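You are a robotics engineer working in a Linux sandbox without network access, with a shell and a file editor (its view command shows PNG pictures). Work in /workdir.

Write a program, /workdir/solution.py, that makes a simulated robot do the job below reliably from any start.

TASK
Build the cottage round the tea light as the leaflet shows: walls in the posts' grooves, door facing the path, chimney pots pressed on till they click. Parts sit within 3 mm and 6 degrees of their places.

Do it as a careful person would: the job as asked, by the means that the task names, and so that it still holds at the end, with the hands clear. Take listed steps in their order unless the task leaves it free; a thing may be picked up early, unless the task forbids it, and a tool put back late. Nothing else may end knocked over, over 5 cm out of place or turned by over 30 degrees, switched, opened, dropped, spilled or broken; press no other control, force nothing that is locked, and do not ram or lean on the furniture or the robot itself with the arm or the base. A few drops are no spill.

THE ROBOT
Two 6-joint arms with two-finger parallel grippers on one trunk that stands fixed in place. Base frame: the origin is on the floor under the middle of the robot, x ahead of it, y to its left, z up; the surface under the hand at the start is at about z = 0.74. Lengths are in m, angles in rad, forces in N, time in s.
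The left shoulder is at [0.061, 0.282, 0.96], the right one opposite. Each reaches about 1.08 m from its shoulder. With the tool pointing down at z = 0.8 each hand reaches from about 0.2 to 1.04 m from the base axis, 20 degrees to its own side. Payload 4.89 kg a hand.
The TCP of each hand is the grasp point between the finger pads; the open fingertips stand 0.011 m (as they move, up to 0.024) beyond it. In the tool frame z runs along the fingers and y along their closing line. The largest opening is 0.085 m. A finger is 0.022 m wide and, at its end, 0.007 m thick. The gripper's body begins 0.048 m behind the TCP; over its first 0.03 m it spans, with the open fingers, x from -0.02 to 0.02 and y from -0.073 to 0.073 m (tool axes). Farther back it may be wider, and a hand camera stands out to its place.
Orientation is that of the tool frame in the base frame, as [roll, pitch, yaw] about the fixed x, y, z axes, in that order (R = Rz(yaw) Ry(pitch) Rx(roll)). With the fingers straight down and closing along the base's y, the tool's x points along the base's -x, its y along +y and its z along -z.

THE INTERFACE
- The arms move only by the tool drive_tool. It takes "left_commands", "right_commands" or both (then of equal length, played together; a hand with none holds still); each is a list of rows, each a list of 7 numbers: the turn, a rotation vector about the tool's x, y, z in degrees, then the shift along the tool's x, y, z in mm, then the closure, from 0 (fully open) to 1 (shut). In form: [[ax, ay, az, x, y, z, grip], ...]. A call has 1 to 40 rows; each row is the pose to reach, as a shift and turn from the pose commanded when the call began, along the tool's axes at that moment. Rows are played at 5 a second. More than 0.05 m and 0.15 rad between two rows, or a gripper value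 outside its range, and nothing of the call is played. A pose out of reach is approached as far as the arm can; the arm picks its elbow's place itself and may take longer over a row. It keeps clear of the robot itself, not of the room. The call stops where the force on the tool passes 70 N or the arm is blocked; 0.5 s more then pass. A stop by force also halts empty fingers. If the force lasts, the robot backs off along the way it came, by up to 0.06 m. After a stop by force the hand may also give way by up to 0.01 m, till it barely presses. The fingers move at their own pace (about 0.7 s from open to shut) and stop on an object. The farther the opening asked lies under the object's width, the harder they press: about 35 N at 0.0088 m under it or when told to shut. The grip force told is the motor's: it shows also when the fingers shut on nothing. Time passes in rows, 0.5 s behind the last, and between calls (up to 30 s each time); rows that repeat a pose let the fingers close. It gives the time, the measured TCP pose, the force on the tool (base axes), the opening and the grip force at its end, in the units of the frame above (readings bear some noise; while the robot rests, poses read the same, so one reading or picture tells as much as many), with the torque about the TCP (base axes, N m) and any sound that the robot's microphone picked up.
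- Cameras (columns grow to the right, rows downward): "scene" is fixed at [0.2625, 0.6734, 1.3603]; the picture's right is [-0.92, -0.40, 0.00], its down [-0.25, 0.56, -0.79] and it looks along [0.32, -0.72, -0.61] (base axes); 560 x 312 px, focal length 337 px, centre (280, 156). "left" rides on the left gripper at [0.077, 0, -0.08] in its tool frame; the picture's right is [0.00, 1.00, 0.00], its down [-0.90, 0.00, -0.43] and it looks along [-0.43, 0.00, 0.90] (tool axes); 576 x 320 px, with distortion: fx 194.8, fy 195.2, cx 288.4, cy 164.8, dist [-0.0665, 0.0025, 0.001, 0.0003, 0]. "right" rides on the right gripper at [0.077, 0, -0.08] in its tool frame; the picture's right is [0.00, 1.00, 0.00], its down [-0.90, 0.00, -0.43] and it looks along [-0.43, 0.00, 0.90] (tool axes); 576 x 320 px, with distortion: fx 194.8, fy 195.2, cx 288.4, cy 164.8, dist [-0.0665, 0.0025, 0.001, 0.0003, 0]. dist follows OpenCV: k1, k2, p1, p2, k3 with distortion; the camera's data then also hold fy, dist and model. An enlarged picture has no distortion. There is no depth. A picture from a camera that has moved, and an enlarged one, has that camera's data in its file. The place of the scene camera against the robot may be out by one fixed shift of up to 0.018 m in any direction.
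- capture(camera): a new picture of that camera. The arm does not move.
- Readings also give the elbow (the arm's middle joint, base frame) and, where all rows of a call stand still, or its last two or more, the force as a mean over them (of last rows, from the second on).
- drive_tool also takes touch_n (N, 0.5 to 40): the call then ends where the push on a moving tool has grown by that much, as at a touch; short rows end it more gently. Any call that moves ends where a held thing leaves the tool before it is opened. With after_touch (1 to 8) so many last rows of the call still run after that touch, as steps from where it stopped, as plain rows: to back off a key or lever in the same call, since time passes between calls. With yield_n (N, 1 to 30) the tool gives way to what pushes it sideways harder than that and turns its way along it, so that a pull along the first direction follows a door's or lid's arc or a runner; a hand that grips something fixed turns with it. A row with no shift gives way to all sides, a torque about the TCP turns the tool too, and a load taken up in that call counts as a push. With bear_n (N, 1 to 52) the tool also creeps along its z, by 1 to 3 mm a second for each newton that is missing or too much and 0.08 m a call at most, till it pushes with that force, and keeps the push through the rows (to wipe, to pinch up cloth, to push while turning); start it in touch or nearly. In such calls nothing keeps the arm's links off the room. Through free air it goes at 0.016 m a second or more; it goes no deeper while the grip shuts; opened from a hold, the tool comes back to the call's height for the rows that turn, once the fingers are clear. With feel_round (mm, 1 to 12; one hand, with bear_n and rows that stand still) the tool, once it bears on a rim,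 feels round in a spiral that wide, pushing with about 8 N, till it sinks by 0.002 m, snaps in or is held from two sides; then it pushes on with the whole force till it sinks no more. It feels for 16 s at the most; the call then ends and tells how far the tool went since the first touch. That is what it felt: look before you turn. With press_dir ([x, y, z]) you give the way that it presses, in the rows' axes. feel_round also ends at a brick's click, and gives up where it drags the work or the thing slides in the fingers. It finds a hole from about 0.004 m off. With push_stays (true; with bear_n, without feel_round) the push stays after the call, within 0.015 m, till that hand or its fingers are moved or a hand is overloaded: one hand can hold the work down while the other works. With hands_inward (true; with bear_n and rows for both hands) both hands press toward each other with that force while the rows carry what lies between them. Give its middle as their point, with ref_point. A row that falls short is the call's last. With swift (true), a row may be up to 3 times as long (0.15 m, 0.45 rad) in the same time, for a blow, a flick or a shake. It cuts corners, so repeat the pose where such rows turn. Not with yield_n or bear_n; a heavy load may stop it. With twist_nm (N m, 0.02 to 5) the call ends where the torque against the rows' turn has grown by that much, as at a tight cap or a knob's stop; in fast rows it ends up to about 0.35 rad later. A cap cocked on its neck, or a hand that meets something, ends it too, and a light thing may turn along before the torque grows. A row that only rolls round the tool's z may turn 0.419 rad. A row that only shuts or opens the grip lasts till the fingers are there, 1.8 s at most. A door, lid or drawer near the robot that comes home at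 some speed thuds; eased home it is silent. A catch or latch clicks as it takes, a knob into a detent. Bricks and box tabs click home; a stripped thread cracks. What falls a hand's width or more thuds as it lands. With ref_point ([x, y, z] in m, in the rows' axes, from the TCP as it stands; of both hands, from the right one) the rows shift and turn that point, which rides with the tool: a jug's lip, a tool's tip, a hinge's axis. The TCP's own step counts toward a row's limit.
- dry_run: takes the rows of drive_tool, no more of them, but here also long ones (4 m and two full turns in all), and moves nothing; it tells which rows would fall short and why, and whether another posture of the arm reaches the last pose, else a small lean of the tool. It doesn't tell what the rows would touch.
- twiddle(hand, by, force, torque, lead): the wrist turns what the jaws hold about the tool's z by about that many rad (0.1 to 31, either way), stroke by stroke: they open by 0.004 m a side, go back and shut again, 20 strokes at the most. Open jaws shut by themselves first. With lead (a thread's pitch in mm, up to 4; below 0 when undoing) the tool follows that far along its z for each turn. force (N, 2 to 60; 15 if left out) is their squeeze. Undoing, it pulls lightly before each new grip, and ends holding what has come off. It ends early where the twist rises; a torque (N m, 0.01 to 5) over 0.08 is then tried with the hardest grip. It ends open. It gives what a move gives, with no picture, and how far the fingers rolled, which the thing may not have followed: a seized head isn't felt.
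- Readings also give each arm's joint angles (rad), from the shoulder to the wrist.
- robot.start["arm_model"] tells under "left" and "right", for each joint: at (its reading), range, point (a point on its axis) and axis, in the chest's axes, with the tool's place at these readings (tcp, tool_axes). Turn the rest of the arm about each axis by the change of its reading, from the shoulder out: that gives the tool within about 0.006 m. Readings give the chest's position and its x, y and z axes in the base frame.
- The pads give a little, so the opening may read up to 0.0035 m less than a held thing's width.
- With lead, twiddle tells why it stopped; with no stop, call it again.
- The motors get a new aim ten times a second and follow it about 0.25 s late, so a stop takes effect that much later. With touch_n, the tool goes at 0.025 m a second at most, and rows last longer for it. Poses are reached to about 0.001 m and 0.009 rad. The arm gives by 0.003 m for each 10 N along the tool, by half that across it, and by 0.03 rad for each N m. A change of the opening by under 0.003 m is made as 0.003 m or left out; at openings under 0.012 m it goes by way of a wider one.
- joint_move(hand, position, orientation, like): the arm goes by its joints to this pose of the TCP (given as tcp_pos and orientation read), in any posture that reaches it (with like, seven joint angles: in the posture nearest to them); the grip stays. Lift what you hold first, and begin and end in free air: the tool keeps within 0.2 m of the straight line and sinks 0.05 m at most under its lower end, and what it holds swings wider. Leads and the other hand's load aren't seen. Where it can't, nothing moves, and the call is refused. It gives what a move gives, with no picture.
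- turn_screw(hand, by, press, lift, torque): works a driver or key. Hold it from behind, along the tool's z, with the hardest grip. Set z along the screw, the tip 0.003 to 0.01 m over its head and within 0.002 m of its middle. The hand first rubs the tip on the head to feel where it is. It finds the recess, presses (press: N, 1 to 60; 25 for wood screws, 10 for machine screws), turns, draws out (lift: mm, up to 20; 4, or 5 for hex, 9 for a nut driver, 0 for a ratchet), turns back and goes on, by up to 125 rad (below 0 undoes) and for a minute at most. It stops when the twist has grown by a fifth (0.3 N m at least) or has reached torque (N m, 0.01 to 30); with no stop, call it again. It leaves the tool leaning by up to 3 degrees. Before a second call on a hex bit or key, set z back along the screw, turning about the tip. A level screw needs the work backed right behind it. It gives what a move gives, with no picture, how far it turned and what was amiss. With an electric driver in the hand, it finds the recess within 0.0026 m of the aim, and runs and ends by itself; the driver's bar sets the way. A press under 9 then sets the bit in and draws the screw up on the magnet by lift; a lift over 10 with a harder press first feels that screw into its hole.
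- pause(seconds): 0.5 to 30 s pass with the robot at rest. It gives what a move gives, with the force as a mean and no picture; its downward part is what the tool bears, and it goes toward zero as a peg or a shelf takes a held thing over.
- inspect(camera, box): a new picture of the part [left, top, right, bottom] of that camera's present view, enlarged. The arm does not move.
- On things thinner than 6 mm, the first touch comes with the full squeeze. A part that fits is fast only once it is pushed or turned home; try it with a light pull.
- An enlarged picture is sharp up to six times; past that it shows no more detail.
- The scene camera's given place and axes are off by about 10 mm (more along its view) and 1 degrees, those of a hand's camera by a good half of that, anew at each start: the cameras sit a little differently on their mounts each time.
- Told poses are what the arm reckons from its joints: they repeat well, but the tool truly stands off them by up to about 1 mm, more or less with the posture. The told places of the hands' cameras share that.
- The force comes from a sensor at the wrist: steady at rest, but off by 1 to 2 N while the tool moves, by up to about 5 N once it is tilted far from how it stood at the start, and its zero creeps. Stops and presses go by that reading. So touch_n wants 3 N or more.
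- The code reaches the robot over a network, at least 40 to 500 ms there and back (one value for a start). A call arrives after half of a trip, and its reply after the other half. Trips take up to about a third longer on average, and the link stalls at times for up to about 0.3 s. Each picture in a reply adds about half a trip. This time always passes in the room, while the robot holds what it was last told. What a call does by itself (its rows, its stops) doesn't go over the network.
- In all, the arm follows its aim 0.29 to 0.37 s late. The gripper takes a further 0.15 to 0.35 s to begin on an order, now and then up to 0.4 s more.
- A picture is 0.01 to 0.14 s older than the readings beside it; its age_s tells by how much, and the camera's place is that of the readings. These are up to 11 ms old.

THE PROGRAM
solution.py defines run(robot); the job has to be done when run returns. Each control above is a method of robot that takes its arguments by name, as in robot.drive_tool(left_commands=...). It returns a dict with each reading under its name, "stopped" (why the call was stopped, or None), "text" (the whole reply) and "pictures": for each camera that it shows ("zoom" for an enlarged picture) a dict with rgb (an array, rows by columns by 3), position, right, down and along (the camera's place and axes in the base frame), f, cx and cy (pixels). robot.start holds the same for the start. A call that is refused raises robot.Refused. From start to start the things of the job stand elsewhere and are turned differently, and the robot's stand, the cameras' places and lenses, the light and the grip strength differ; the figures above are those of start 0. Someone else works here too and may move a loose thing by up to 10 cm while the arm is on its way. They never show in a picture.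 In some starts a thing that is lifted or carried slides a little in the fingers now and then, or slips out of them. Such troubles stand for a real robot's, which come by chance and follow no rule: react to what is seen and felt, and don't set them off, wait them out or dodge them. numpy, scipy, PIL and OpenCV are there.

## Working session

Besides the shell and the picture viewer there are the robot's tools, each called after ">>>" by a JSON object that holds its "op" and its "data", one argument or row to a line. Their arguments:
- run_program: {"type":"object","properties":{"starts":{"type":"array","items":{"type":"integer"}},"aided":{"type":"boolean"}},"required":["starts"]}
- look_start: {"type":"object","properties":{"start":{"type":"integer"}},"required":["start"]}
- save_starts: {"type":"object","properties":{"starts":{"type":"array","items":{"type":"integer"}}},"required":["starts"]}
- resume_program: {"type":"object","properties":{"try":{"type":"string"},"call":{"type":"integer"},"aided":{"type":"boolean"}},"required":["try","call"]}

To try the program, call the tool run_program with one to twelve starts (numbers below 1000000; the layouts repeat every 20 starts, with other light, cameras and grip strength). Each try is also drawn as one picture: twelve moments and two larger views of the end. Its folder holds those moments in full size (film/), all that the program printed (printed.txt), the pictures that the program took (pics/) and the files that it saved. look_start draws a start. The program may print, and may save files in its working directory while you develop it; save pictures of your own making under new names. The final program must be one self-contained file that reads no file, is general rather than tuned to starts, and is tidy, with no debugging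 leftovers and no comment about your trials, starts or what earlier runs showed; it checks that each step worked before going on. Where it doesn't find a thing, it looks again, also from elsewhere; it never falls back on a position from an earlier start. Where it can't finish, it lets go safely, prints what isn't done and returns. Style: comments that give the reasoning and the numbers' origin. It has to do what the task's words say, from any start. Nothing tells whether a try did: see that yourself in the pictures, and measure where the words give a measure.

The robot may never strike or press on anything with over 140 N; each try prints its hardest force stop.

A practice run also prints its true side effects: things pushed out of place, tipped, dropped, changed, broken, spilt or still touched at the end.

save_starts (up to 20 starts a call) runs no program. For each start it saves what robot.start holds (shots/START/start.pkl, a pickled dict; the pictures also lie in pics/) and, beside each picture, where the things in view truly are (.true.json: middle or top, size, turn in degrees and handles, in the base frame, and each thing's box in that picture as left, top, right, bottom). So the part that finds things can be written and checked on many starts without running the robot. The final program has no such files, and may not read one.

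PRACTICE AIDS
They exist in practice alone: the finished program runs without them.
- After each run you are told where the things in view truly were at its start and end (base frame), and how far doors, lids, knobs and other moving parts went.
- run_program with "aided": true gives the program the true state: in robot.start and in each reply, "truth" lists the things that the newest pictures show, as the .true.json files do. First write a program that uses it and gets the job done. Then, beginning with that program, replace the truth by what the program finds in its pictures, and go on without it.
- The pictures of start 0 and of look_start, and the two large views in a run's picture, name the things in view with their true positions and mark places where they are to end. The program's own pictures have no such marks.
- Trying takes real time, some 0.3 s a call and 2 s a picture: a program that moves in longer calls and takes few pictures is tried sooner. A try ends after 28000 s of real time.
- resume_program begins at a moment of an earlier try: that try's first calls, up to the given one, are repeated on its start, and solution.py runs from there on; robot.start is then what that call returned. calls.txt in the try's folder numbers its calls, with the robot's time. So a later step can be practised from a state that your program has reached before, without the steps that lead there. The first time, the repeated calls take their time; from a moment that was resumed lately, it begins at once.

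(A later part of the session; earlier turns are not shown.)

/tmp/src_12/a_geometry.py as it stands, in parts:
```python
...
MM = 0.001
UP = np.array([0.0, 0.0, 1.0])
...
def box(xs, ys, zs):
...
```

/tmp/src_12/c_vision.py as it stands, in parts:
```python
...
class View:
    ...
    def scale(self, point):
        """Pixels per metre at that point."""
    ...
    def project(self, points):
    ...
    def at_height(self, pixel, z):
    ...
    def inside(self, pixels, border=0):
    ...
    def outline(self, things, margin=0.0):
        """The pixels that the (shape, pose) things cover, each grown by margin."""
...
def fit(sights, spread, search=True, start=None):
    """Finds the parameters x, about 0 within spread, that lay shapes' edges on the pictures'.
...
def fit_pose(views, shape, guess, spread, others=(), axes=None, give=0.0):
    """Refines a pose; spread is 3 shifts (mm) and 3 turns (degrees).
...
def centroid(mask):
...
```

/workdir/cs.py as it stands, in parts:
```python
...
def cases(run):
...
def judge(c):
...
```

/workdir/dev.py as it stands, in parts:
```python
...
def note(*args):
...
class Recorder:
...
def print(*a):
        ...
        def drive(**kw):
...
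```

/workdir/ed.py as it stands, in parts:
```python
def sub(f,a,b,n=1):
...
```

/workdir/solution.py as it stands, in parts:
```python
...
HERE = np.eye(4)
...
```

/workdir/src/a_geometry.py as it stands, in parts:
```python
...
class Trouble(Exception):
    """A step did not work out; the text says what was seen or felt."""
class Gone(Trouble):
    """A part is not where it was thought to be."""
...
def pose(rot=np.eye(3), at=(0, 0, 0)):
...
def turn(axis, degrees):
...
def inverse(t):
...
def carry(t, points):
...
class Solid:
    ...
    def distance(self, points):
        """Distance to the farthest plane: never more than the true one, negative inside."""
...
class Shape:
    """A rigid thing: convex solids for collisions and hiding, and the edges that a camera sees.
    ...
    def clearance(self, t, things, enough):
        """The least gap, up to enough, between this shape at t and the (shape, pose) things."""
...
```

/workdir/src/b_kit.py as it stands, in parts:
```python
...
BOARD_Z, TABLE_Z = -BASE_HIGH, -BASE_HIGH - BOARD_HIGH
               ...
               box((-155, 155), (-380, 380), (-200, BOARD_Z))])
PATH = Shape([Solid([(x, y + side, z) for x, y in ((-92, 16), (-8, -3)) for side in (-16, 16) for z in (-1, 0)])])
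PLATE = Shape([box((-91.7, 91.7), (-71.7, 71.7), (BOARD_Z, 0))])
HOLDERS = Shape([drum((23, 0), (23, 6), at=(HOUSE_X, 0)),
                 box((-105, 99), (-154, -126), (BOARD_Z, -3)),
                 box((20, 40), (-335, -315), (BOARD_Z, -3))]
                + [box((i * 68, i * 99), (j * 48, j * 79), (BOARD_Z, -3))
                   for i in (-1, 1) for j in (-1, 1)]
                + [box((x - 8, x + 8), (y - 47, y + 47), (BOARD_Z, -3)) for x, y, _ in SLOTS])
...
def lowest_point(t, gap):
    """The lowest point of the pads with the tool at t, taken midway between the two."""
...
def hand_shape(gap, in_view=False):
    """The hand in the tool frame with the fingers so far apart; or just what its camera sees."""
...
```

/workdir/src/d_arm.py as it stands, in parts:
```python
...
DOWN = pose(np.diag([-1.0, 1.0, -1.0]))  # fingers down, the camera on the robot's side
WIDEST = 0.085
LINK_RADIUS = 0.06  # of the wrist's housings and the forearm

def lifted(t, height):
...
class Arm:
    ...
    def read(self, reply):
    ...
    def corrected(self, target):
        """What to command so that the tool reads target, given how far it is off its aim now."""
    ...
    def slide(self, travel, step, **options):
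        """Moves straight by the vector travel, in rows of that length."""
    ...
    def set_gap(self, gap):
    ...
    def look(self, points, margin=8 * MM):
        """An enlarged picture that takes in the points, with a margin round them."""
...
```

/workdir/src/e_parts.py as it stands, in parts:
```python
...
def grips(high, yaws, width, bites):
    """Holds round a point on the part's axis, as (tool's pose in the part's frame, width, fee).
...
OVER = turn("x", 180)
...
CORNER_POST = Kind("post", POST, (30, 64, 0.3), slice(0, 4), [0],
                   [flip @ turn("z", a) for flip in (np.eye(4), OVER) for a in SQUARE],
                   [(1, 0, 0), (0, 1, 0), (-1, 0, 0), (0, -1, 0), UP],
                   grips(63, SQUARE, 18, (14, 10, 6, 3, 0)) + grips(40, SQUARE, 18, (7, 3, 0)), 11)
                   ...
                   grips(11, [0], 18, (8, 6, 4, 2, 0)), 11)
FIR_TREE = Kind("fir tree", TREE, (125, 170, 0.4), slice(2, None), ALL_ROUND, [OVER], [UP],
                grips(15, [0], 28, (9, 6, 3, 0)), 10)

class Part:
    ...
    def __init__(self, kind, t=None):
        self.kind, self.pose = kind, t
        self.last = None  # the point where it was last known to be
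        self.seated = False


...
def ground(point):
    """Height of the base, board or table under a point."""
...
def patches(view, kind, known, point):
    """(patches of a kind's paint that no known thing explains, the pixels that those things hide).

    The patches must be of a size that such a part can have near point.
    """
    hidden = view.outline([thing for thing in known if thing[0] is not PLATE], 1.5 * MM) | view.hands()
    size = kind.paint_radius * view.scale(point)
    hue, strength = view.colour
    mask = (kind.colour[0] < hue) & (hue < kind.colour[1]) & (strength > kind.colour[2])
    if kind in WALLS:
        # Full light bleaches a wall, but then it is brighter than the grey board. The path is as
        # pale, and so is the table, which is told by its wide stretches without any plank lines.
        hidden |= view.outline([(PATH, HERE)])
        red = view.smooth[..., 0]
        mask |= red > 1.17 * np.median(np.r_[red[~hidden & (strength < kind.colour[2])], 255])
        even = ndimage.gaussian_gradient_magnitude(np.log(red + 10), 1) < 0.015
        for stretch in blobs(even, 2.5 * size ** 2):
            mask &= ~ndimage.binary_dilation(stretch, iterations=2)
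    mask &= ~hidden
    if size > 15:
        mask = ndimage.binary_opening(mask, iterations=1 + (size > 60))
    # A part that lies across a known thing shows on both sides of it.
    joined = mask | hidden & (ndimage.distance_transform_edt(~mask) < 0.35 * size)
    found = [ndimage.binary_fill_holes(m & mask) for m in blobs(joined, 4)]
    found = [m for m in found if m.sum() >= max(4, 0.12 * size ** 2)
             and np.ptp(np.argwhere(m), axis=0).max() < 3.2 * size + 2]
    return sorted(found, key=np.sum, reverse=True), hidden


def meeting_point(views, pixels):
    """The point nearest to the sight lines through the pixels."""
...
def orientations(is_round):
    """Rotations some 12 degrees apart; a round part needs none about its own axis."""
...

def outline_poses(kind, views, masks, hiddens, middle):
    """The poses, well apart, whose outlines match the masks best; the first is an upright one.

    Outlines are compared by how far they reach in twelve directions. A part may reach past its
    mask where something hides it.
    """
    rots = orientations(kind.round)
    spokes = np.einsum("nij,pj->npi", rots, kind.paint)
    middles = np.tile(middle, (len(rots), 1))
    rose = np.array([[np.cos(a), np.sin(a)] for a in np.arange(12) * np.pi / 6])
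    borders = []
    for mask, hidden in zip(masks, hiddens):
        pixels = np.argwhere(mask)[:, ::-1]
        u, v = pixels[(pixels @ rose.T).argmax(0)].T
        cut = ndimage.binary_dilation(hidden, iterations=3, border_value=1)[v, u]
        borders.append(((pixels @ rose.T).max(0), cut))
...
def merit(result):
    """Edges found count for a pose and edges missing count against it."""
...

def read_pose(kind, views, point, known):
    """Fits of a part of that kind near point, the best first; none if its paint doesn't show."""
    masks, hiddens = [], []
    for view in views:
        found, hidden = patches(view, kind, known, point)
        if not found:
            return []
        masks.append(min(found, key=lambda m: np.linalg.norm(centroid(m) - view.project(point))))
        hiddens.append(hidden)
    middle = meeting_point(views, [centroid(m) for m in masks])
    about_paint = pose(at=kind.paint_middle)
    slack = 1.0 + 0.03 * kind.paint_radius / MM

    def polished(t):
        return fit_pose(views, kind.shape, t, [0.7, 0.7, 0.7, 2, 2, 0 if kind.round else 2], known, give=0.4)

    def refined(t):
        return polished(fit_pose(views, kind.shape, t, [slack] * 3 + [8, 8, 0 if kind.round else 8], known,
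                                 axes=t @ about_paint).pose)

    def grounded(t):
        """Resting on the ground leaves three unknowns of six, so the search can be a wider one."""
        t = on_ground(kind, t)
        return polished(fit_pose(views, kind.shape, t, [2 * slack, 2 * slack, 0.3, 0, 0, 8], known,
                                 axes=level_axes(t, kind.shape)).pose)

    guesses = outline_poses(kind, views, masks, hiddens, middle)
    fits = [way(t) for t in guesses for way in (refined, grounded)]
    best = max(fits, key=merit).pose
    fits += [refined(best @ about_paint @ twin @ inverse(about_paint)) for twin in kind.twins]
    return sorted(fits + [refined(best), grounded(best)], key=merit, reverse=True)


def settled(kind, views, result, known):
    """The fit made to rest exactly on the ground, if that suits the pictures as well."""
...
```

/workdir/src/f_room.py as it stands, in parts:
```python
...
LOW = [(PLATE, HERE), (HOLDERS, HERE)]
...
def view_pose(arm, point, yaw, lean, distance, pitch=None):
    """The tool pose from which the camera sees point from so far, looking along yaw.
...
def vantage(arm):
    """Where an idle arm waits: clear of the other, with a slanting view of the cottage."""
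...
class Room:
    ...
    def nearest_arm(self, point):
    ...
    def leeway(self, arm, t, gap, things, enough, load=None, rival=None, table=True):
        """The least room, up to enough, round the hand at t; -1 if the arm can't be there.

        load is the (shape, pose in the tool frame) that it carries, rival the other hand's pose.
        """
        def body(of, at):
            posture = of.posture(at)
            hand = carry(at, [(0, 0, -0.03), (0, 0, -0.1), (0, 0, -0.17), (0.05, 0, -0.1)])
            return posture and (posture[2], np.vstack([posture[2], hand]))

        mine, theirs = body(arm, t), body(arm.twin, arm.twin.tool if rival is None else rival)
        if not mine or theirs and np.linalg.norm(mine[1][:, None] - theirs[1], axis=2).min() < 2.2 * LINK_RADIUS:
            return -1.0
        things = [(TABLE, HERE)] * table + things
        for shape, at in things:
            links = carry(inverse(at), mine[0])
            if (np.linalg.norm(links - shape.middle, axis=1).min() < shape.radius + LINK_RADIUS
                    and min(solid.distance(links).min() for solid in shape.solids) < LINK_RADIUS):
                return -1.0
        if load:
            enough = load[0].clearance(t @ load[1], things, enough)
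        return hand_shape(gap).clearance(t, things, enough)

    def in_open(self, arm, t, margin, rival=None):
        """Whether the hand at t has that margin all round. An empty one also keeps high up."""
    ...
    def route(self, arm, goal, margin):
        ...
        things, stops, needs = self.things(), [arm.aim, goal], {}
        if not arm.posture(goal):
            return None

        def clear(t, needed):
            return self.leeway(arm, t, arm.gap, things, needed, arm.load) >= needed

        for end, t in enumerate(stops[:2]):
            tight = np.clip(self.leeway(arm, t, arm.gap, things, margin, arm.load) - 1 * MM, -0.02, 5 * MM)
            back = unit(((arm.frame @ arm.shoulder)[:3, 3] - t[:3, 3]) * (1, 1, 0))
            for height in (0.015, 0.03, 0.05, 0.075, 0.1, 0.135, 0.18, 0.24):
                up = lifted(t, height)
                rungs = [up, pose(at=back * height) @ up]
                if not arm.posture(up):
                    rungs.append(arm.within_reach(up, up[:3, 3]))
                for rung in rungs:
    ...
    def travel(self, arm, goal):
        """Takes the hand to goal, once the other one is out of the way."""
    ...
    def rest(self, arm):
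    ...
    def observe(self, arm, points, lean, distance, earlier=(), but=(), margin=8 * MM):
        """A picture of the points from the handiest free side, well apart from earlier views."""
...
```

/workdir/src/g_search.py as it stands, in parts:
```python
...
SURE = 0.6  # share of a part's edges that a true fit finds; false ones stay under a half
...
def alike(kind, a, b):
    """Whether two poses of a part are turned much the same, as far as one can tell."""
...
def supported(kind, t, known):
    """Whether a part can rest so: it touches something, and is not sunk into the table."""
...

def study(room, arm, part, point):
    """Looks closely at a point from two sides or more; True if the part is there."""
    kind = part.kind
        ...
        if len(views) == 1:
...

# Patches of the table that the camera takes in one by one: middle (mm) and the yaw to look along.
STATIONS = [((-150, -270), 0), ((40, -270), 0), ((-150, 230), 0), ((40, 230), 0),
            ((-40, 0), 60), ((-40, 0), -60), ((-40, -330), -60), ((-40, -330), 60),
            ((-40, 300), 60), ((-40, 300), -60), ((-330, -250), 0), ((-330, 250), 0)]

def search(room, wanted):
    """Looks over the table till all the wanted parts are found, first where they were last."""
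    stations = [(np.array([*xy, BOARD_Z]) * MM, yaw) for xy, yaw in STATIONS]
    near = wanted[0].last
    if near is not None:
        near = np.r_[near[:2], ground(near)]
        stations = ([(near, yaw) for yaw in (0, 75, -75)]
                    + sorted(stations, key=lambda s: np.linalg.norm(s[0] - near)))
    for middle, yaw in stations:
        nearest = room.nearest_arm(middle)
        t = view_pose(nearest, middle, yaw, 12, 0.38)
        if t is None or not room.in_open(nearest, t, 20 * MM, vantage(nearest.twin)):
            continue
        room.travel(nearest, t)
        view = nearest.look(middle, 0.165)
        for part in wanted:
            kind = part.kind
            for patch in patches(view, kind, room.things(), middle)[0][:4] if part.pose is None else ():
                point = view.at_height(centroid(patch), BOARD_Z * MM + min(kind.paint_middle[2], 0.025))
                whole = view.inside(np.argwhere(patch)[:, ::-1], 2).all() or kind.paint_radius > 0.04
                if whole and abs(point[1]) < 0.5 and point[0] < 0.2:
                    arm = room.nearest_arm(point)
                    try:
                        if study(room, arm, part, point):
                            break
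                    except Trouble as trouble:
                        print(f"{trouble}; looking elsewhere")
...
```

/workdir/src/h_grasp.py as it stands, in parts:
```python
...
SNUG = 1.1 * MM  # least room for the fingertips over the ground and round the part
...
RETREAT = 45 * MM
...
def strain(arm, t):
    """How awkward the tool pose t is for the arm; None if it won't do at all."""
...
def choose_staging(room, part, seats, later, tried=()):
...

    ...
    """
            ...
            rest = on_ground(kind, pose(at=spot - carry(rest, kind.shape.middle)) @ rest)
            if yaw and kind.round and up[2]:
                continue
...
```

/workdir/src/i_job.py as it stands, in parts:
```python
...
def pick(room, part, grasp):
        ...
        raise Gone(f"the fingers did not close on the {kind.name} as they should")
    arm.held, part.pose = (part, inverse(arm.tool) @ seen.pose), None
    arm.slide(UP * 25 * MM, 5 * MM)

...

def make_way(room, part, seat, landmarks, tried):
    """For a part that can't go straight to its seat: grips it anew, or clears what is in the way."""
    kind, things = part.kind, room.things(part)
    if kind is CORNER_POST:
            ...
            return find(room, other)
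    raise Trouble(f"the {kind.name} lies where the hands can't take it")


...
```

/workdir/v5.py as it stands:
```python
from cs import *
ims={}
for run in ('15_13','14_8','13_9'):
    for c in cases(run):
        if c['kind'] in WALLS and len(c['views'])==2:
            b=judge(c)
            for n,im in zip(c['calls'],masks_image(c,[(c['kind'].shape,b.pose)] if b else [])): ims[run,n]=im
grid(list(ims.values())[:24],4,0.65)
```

View /tmp/m.png

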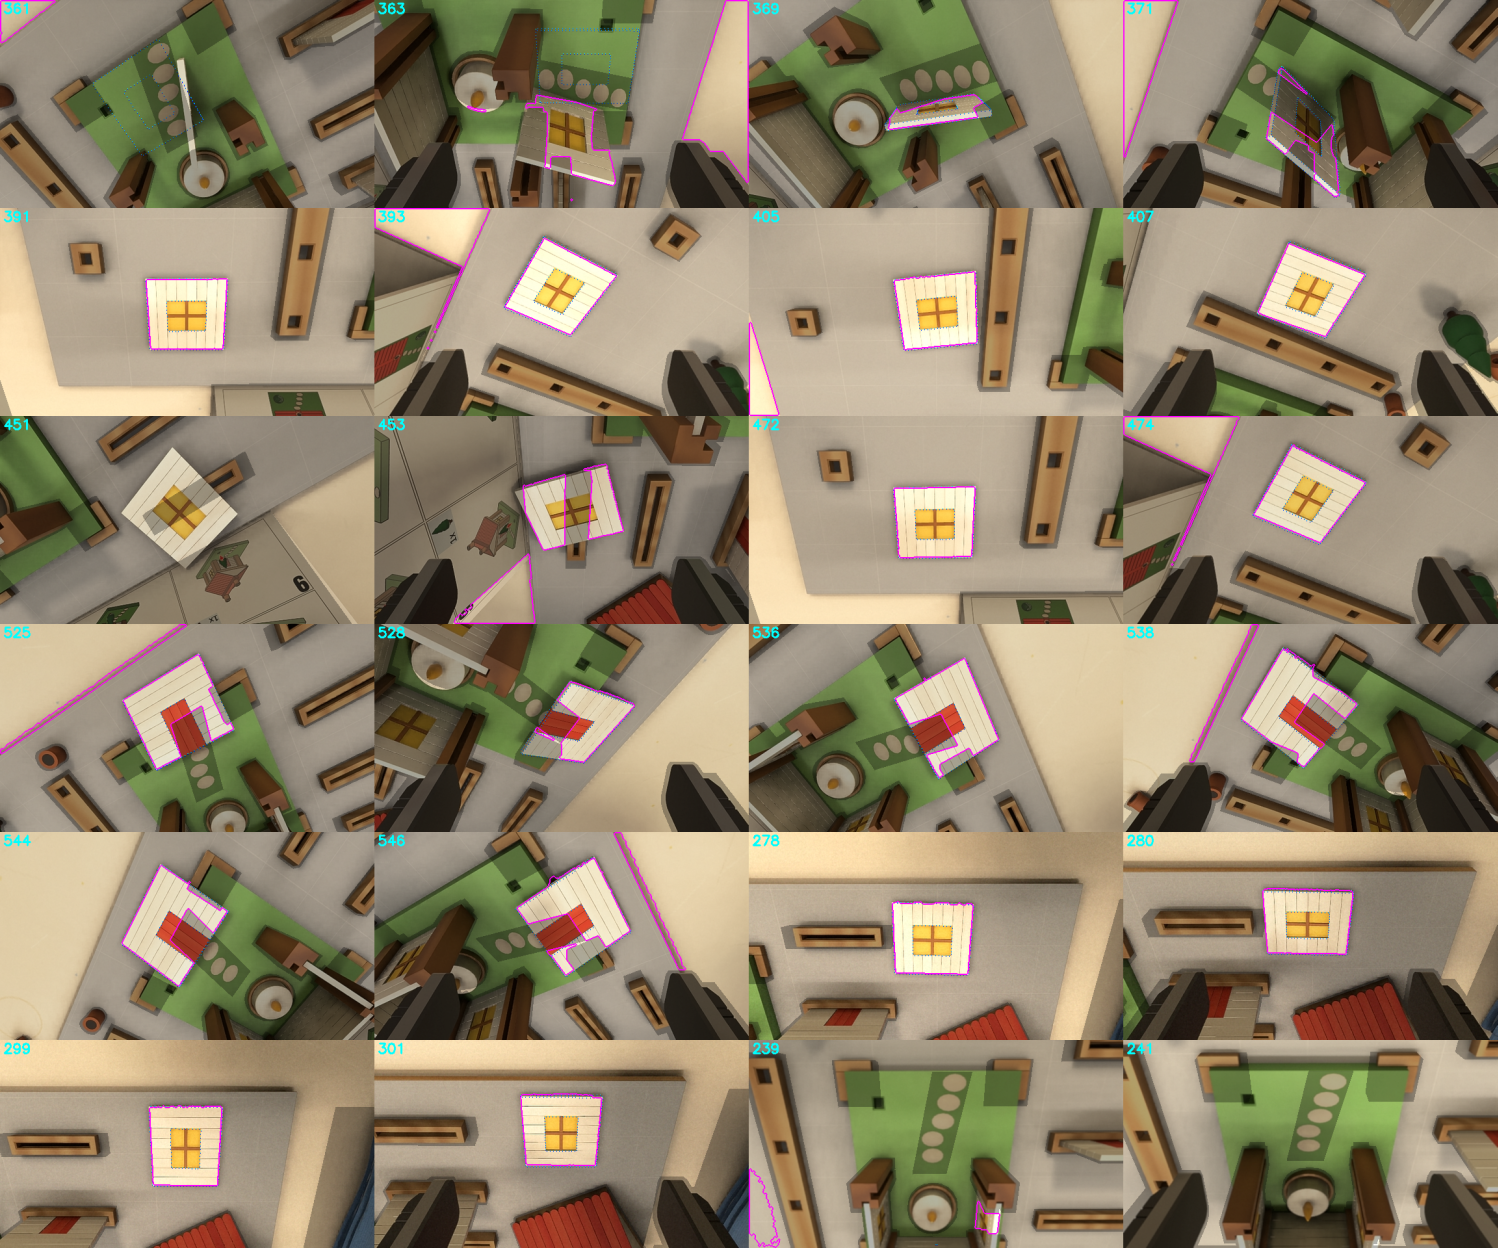

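```bash
cd /workdir && python3 - <<'E'
from ed import sub
sub('b','''PATH = Shape(''','''BOARD = Shape([box((-153, 153), (-378, 378), (BOARD_Z - 1, BOARD_Z))])
PATH = Shape(''')
sub('e','''        # Full light bleaches a wall, but then it is brighter than the grey board. The path is as
        # pale, and so is the table, which is told by its wide stretches without any plank lines.
        hidden |= view.outline([(PATH, HERE)])
''','''        # The path and the table are as pale as a wall. Full light bleaches it; then it is brighter
        # than the grey board, whose own bright stretches are wide and have no plank lines.
        hidden |= view.outline([(PATH, HERE)]) | ~view.outline([(BOARD, HERE)])
''')
sub('e','''def read_pose(kind, views, point, known):
    """Fits of a part of that kind near point, the best first; none if its paint doesn't show."""
    masks, hiddens = [], []
    for view in views:
        found, hidden = patches(view, kind, known, point)
        if not found:
            return []
        masks.append(min(found, key=lambda m: np.linalg.norm(centroid(m) - view.project(point))))
        hiddens.append(hidden)
    middle = meeting_point(views, [centroid(m) for m in masks])
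    about_paint''','''def patch_at(view, kind, known, point):
    """(the patch of a kind's paint at that point or None, the pixels that known things hide)."""
    found, hidden = patches(view, kind, known, point)
    off = [np.linalg.norm(centroid(m) - view.project(point)) / view.scale(point) for m in found]
    return found[np.argmin(off)] if min(off, default=1) < kind.paint_radius + 35 * MM else None, hidden


def read_pose(kind, views, point, known, guesses=()):
    """Fits of a part of that kind near point, the best first, from guesses and from its outlines."""
    sightings = [(view, *patch_at(view, kind, known, point)) for view in views]
    sightings = [sighting for sighting in sightings if sighting[1] is not None]
    guesses = list(guesses) + (outline_poses(kind, *zip(*sightings)) if len(sightings) > 1 else [])
    if not guesses:
        return []
    about_paint''')
sub('e','''    guesses = outline_poses(kind, views, masks, hiddens, middle)
''','')
sub('e','''def outline_poses(kind, views, masks, hiddens, middle):''','''def outline_poses(kind, views, masks, hiddens):''')
sub('e','''    rots = orientations(kind.round)
''','''    middle = meeting_point(views, [centroid(m) for m in masks])
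    rots = orientations(kind.round)
''')
sub('e','''        self.last = None  # the point where it was last known to be
''','''        self.last = None  # the point where it was last known to be
        self.likely = []  # poses that it may have fallen into: the one it came from, and its seat
''')
sub('e','''[OVER], [UP],
                grips(15, [0], 28, (9, 6, 3, 0)), 10)''','''[OVER],
                [UP, (0.956, 0, -0.292)], grips(15, [0], 28, (9, 6, 3, 0)), 10)''')
sub('h','if yaw and kind.round and up[2]:','if yaw and kind.round and abs(up[2]) == 1:')

old=open('src/g_search.py').read()
i=old.index('def study('); j=old.index('# Patches of the table')
new='''def study(room, arm, part, point, guesses=()):
    """Looks closely at a point from two sides or more; True if the part is there."""
    kind = part.kind
    reach = kind.shape.radius + 12 * MM
    points = point + 0.5 * kind.paint_radius * np.vstack([np.eye(3)[:2], -np.eye(3)[:2]])
    known, views, guesses = room.things(part), [], list(guesses)
    for left, lean in reversed(list(enumerate((25, 45, 38, 38, 10)))):
        views.append(room.observe(arm, points, lean, 0.19 + 0.7 * reach, views, [part], reach))
        if len(views) == 1:
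            continue
        fits = [f for f in read_pose(kind, views, point, known, guesses) if supported(kind, f.pose, known)]
        if not fits or fits[0].support < 0.45:
            if len(views) > 2 or all(patch_at(view, kind, known, point)[0] is None for view in views):
                return False
            continue
        best = fits[0]
        rivals = [f for f in fits if not alike(kind, f.pose, best.pose)]
        lead = merit(best) - merit(rivals[0]) if rivals else np.inf
        note("study", kind.name, best.pose, best.support, round(merit(best)), lead)
        # The fewer views are left to take, the less is asked of the fit.
        if best.support > SURE + 0.04 * left and lead > min(4, 0.1 * merit(best)) * left:
            if part.last is not None:
                # A wall that looks the same either way up has toppled away from its foot.
                best = min((f for f in fits if f not in rivals and merit(f) > 0.8 * merit(best)),
                           key=lambda f: (np.linalg.norm(f.pose[:3, 3] - part.last) // 0.02, -merit(f)))
            part.pose = settled(kind, views, best, known).pose
            return True
        guesses = [best.pose]
    return False


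def clues(room, view, part, middle):
    """The points where the part may be, to judge by one picture, each with guesses of its pose."""
    kind, known = part.kind, room.things()
    # In a holder or in its seat the part's paint can't be told from what is round it.
    for t in part.likely:
        point = carry(t, kind.paint_middle)
        if view.inside(view.project(point), 20):
            seen = fit_pose([view], kind.shape, t, [2, 2, 1, 2, 2, 0 if kind.round else 3], known)
            if seen.support > SURE - 0.1:
                yield point, [seen.pose]
    for patch in patches(view, kind, known, middle)[0][:4]:
        point = view.at_height(centroid(patch), BOARD_Z * MM + min(kind.paint_middle[2], 0.025))
        whole = view.inside(np.argwhere(patch)[:, ::-1], 2).all() or kind.paint_radius > 0.04
        if whole and abs(point[1]) < 0.5 and -0.42 < point[0] < 0.2:
            yield point, []


'''
old=old[:i]+new+old[j:]
i=old.index('def search(')
old=old[:i]+'''def search(room, wanted):
    """Looks over the table till all the wanted parts are found, first where they were last."""
    stations = [(np.array([*xy, BOARD_Z]) * MM, yaw, 12) for xy, yaw in STATIONS]
    near = wanted[0].last
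    if near is not None:
        near = np.r_[near[:2], ground(near)]
        stations = ([(near, yaw, lean) for yaw, lean in ((0, 12), (75, 12), (-60, 40), (60, 40))]
                    + sorted(stations, key=lambda s: np.linalg.norm(s[0] - near)))
    for middle, yaw, lean in stations:
        nearest = room.nearest_arm(middle)
        t = view_pose(nearest, middle, yaw, lean, 0.38)
        if t is None or not room.in_open(nearest, t, 20 * MM, vantage(nearest.twin)):
            continue
        room.travel(nearest, t)
        view = nearest.look(middle, 0.165)
        for part in wanted:
            for point, guesses in clues(room, view, part, middle) if part.pose is None else ():
                try:
                    if study(room, room.nearest_arm(point), part, point, guesses):
                        break
                except Trouble as trouble:
                    print(f"{trouble}; looking elsewhere")
        if all(part.pose is not None for part in wanted):
            return True
    return False
'''
open('src/g_search.py','w').write(old)

sub('f','''        """The least room, up to enough, round the hand at t; -1 if the arm can't be there.''','''        """The least room, up to enough, round the arm with its hand at t; -1 if out of reach.''')
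sub('f','''        if not mine or theirs and np.linalg.norm(mine[1][:, None] - theirs[1], axis=2).min() < 2.2 * LINK_RADIUS:
            return -1.0
''','''        if not mine:
            return -1.0
        if theirs:
            enough = min(enough, np.linalg.norm(mine[1][:, None] - theirs[1], axis=2).min() - 2.2 * LINK_RADIUS)
''')
sub('f','''            if (np.linalg.norm(links - shape.middle, axis=1).min() < shape.radius + LINK_RADIUS
                    and min(solid.distance(links).min() for solid in shape.solids) < LINK_RADIUS):
                return -1.0
''','''            if np.linalg.norm(links - shape.middle, axis=1).min() < shape.radius + LINK_RADIUS + enough:
                enough = min(enough, *(solid.distance(links).min() - LINK_RADIUS for solid in shape.solids))
''')
sub('f','''tight = np.clip(self.leeway(arm, t, arm.gap, things, margin, arm.load) - 1 * MM, -0.02, 5 * MM)''','''tight = min(self.leeway(arm, t, arm.gap, things, margin, arm.load) - 1 * MM, 5 * MM)
            if end and tight < -4 * MM:
                return None''')
sub('d','LINK_RADIUS = 0.06 ','LINK_RADIUS = 0.056 ')

sub('i','''    arm.held, part.pose = (part, inverse(arm.tool) @ seen.pose), None
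''','''    arm.held, part.pose, part.likely = (part, inverse(arm.tool) @ seen.pose), None, [seen.pose, grasp.seat]
''')
open('src/h_grasp.py','a').write('''

SHOVE = 45 * MM


def choose_shove(room, part, tried):
    """(arm, tool pose to begin at, direction) to push a part into the open with shut fingers; or None.

    Directions that were tried count as less good.
    """
    shape, things, fingers = part.kind.shape, room.things(part), hand_shape(0.0)
    loose = [thing for thing in things if thing[0] not in (PLATE, HOLDERS)]
    middle, corners = carry(part.pose, shape.middle), carry(part.pose, shape.corners)
    touching = min(0.0, shape.clearance(part.pose, things, 0.0)) - 1.5 * MM
    options = []
    for bearing in range(0, 360, 30):
        way = turn("z", bearing)[:3, 0]
        moved = [pose(at=way * SHOVE * k) @ part.pose for k in (0.25, 0.5, 0.75, 1)]
        if all(shape.clearance(t, things, 0.0) > touching for t in moved):
            gain = shape.clearance(moved[-1], loose, 0.06) + shape.clearance(moved[-1], LOW, 0.02)
            gain -= 0.03 * sum(way @ old > 0.7 for old in tried)
            for arm, yaw, pitch in itertools.product(room.arms, range(0, 360, 90), (0, 25, -25)):
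                down = turn("z", bearing + yaw) @ turn("y", pitch) @ DOWN
                cost = strain(arm, pose(at=middle) @ down)
                if cost is not None:
                    options.append((cost - gain / (10 * MM), arm, down, way))

    for _, arm, down, way in sorted(options, key=lambda option: option[0]):
        def room_at(t):
            rival = vantage(arm.twin)
            return (room.leeway(arm, t, 0.0, LOW, SNUG, rival=rival) >= SNUG
                    and room.leeway(arm, t, 0.0, loose, 3 * MM, rival=rival, table=False) >= 3 * MM)

        for z in np.arange(corners[:, 2].min() + 2 * MM, corners[:, 2].max() - 1.5 * MM, 4 * MM):
            t = pose(at=np.r_[middle[:2], z] - lowest_point(down, 0.0)) @ down
            if fingers.clearance(t, [(shape, part.pose)], 0.0) > -2 * MM:
                break
            while fingers.clearance(t, [(shape, part.pose)], 3 * MM) < 3 * MM:
                t = pose(at=-way * 2 * MM) @ t
            stops = [pose(at=way * SHOVE * k + UP * h) @ t for k in (0, 1, 0.33, 0.67) for h in (0, 0.025, 0.05)]
            if all(map(room_at, stops)) and fingers.clearance(lifted(t, 0.02), [(shape, part.pose)], SNUG) >= SNUG:
                return arm, t, way
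    return None
''')
sub('i','''def make_way(room, part, seat, landmarks, tried):
    """For a part that can't go straight to its seat: grips it anew, or clears what is in the way."""
''','''def shove(room, part):
    """Pushes a part that no grasp suits out into the open; False if the fingers can't get behind it."""
    choice = choose_shove(room, part, part.shoves)
    if choice:
        arm, t, way = choice
        note("shove", part.kind.name, arm.side, t, way)
        part.shoves.append(way)
        room.rest(arm)
        arm.set_gap(0.0)
        room.travel(arm, lifted(t, RETREAT))
        arm.drive([arm.corrected(lifted(t, RETREAT))] * 2)
        if not arm.slide(-UP * RETREAT, 5 * MM, touch_n=4):
            arm.slide(way * SHOVE, 3 * MM, touch_n=5)
            arm.slide(-way * 4 * MM, 4 * MM)
        arm.slide(UP * RETREAT, 10 * MM)
        part.last, part.pose = part.last + way * SHOVE, pose(at=way * SHOVE) @ part.pose
        room.rest(arm)
        part.pose = None
    return bool(choice)


def make_way(room, part, seat, landmarks, tried):
    """For a part that can't go straight to its seat: moves it, or clears what is in the way."""
''')
sub('i','''    raise Trouble(f"the {kind.name} lies where the hands can't take it")
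''','''    if not shove(room, part):
        raise Gone(f"the {kind.name} lies where the hands can't take it")
''')
sub('e','''        self.seated = False
''','''        self.shoves = []  # the directions in which it has been pushed
        self.seated = False
''')
E
./build.sh dev && cat > v6.py <<'E'
from cs import *
for run in sys.argv[1:]:
    for c in cases(run):
        if c['kind'] is CORNER_POST and len(c['views'])==2: judge(c)
E
python3 v5.py; python3 v6.py 15_13 15_14 15_15 13_7
```

```text
2215 solution.py
[361, 363] window wall NONE
[369, 371] window wall <[-40.1, 21.2, -0.1] yaw 157.8 tilt 0.1> 0.92 [131, -89] err [-0.  0. -0.] 0 3s
[391, 393] window wall <[79.4, -202.8, -12.6] yaw -0.1 tilt 90.6> 0.89 [120, 0] err [ 0.  0. -0.] 90 2s
[405, 407] window wall <[19.0, -161.9, -12.5] yaw 5.3 tilt 90.3> 0.90 [126, 3] err [0. 0. 0.] 90 2s
[451, 453] window wall <[149.7, 149.6, -0.6] yaw -72.3 tilt 90.1> 0.97 [156, 50] err [-1.  0.  0.] 90 2s
[472, 474] window wall <[80.3, -277.0, -13.2] yaw -179.2 tilt 89.6> 0.89 [123, 1] err [-0. -0.  0.] 90 2s
[525, 528] door wall <[-62.8, 7.7, 13.3] yaw 88.2 tilt 110.8> 0.91 [130, 84] err [1. 0. 0.] 111 2s
[536, 538] door wall <[-63.2, 7.9, 13.0] yaw 88.1 tilt 110.7> 0.90 [122, 71] err [ 0.  0. -0.] 111 2s
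[544, 546] door wall <[-62.8, 8.1, 13.3] yaw 88.2 tilt 110.7> 0.93 [137, 86] err [1. 0. 0.] 111 2s
[278, 280] window wall <[-105.3, 282.1, -12.9] yaw -1.3 tilt 89.9> 0.89 [110, 14] err [-0.  0.  0.] 90 2s
[299, 301] window wall <[-68.8, 280.5, -12.4] yaw 89.7 tilt 90.1> 0.91 [115, 15] err [ 0. -0.  1.] 90 3s
[239, 241] window wall NONE
[239, 243] window wall NONE
[239, 245] window wall <[156.0, -15.0, -13.0] yaw 52.1 tilt 90.0> 0.00 [0, 0] err [101. -38. -50.] 0 0s
[251, 253] window wall <[25.5, 45.4, -0.1] yaw 179.7 tilt 0.4> 0.86 [64, 47] err [-0. -0. -0.] 0 3s
[168, 170] post <[71.6, -65.8, 8.8] yaw 169.3 tilt 90.3> 0.76 [102, 97] err [ 1. -1. -0.] 90 5s
[215, 217] post <[34.1, -100.3, -5.0] yaw 132.6 tilt 0.8> 0.78 [83, 44] err [ 0.  0. -1.] 1 4s
[263, 265] post <[-32.1, -139.6, -3.3] yaw -0.2 tilt 0.0> 0.88 [132, 88] err [ 1.  0. -1.] 0 5s
[89, 91] post <[47.9, -89.2, 6.4] yaw 51.5 tilt 88.7> 0.84 [78, 63] err [-0. -0. -2.] 90 5s
[135, 137] post <[26.7, -75.3, 6.2] yaw -125.4 tilt 89.0> 0.83 [141, 121] err [ 1.  1. -2.] 90 4s
[171, 173] post <[62.1, -45.3, -4.1] yaw 90.2 tilt 1.5> 0.69 [32, -3] err [-0.  0. -5.] 0 4s
[101, 103] post <[83.8, -139.7, -2.7] yaw -89.2 tilt 0.2> 0.81 [89, 47] err [-0.  0. -1.] 0 5s
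[197, 199] post <[-111.0, -169.6, -5.7] yaw 70.2 tilt 90.5> 0.87 [153, 134] err [0. 1. 0.] 90 4s
[151, 153] post <[-96.1, -86.3, -3.5] yaw 35.1 tilt 5.5> 0.31 [-76, -77] err [-36.   8.   0.] 0 3s
```

```bash
cd /workdir && ls && wc -l src/*.py solution.py && cat drops.cfg && cat build.sh
```

```text
__pycache__
build.sh
cal0.py
cal_s0_right.npy
cases
cs.py
dev.py
drops.cfg
ed.py
ev.py
ex.py
lib0.py
meas.py
mont.py
mount_s0_right.pkl
mv.py
nn.sh
off.py
pics
prog.py
rec.sh
rp.py
runs
shots
slips.py
solution.py
src
start0
t1.py
t2.py
t3.py
t4.py
t5.py
t6.py
t7.py
t8.py
t9.py
tools.py
tr.py
v1.py
v2.py
v3.py
v4.py
v5.py
v6.py
   222 src/a_geometry.py
   126 src/b_kit.py
   348 src/c_vision.py
   197 src/d_arm.py
   246 src/e_parts.py
   178 src/f_room.py
   181 src/g_search.py
   199 src/h_grasp.py
   413 src/i_job.py
  2215 solution.py
  4325 total
DROPS={'tea light':.8,'post':.5,'plain wall':.8,'window wall':.6,'door wall':.8,'roof':.8,'chimney pot':.6,'fir tree':.8}
#!/bin/bash
# build.sh dev|final
cd /workdir
if [ "$1" = final ]; then cat src/*.py | grep -vE '^\s*note\(' > solution.py; else cat src/*.py dev.py > solution.py; fi
python3 -m py_compile solution.py && wc -l solution.py
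```

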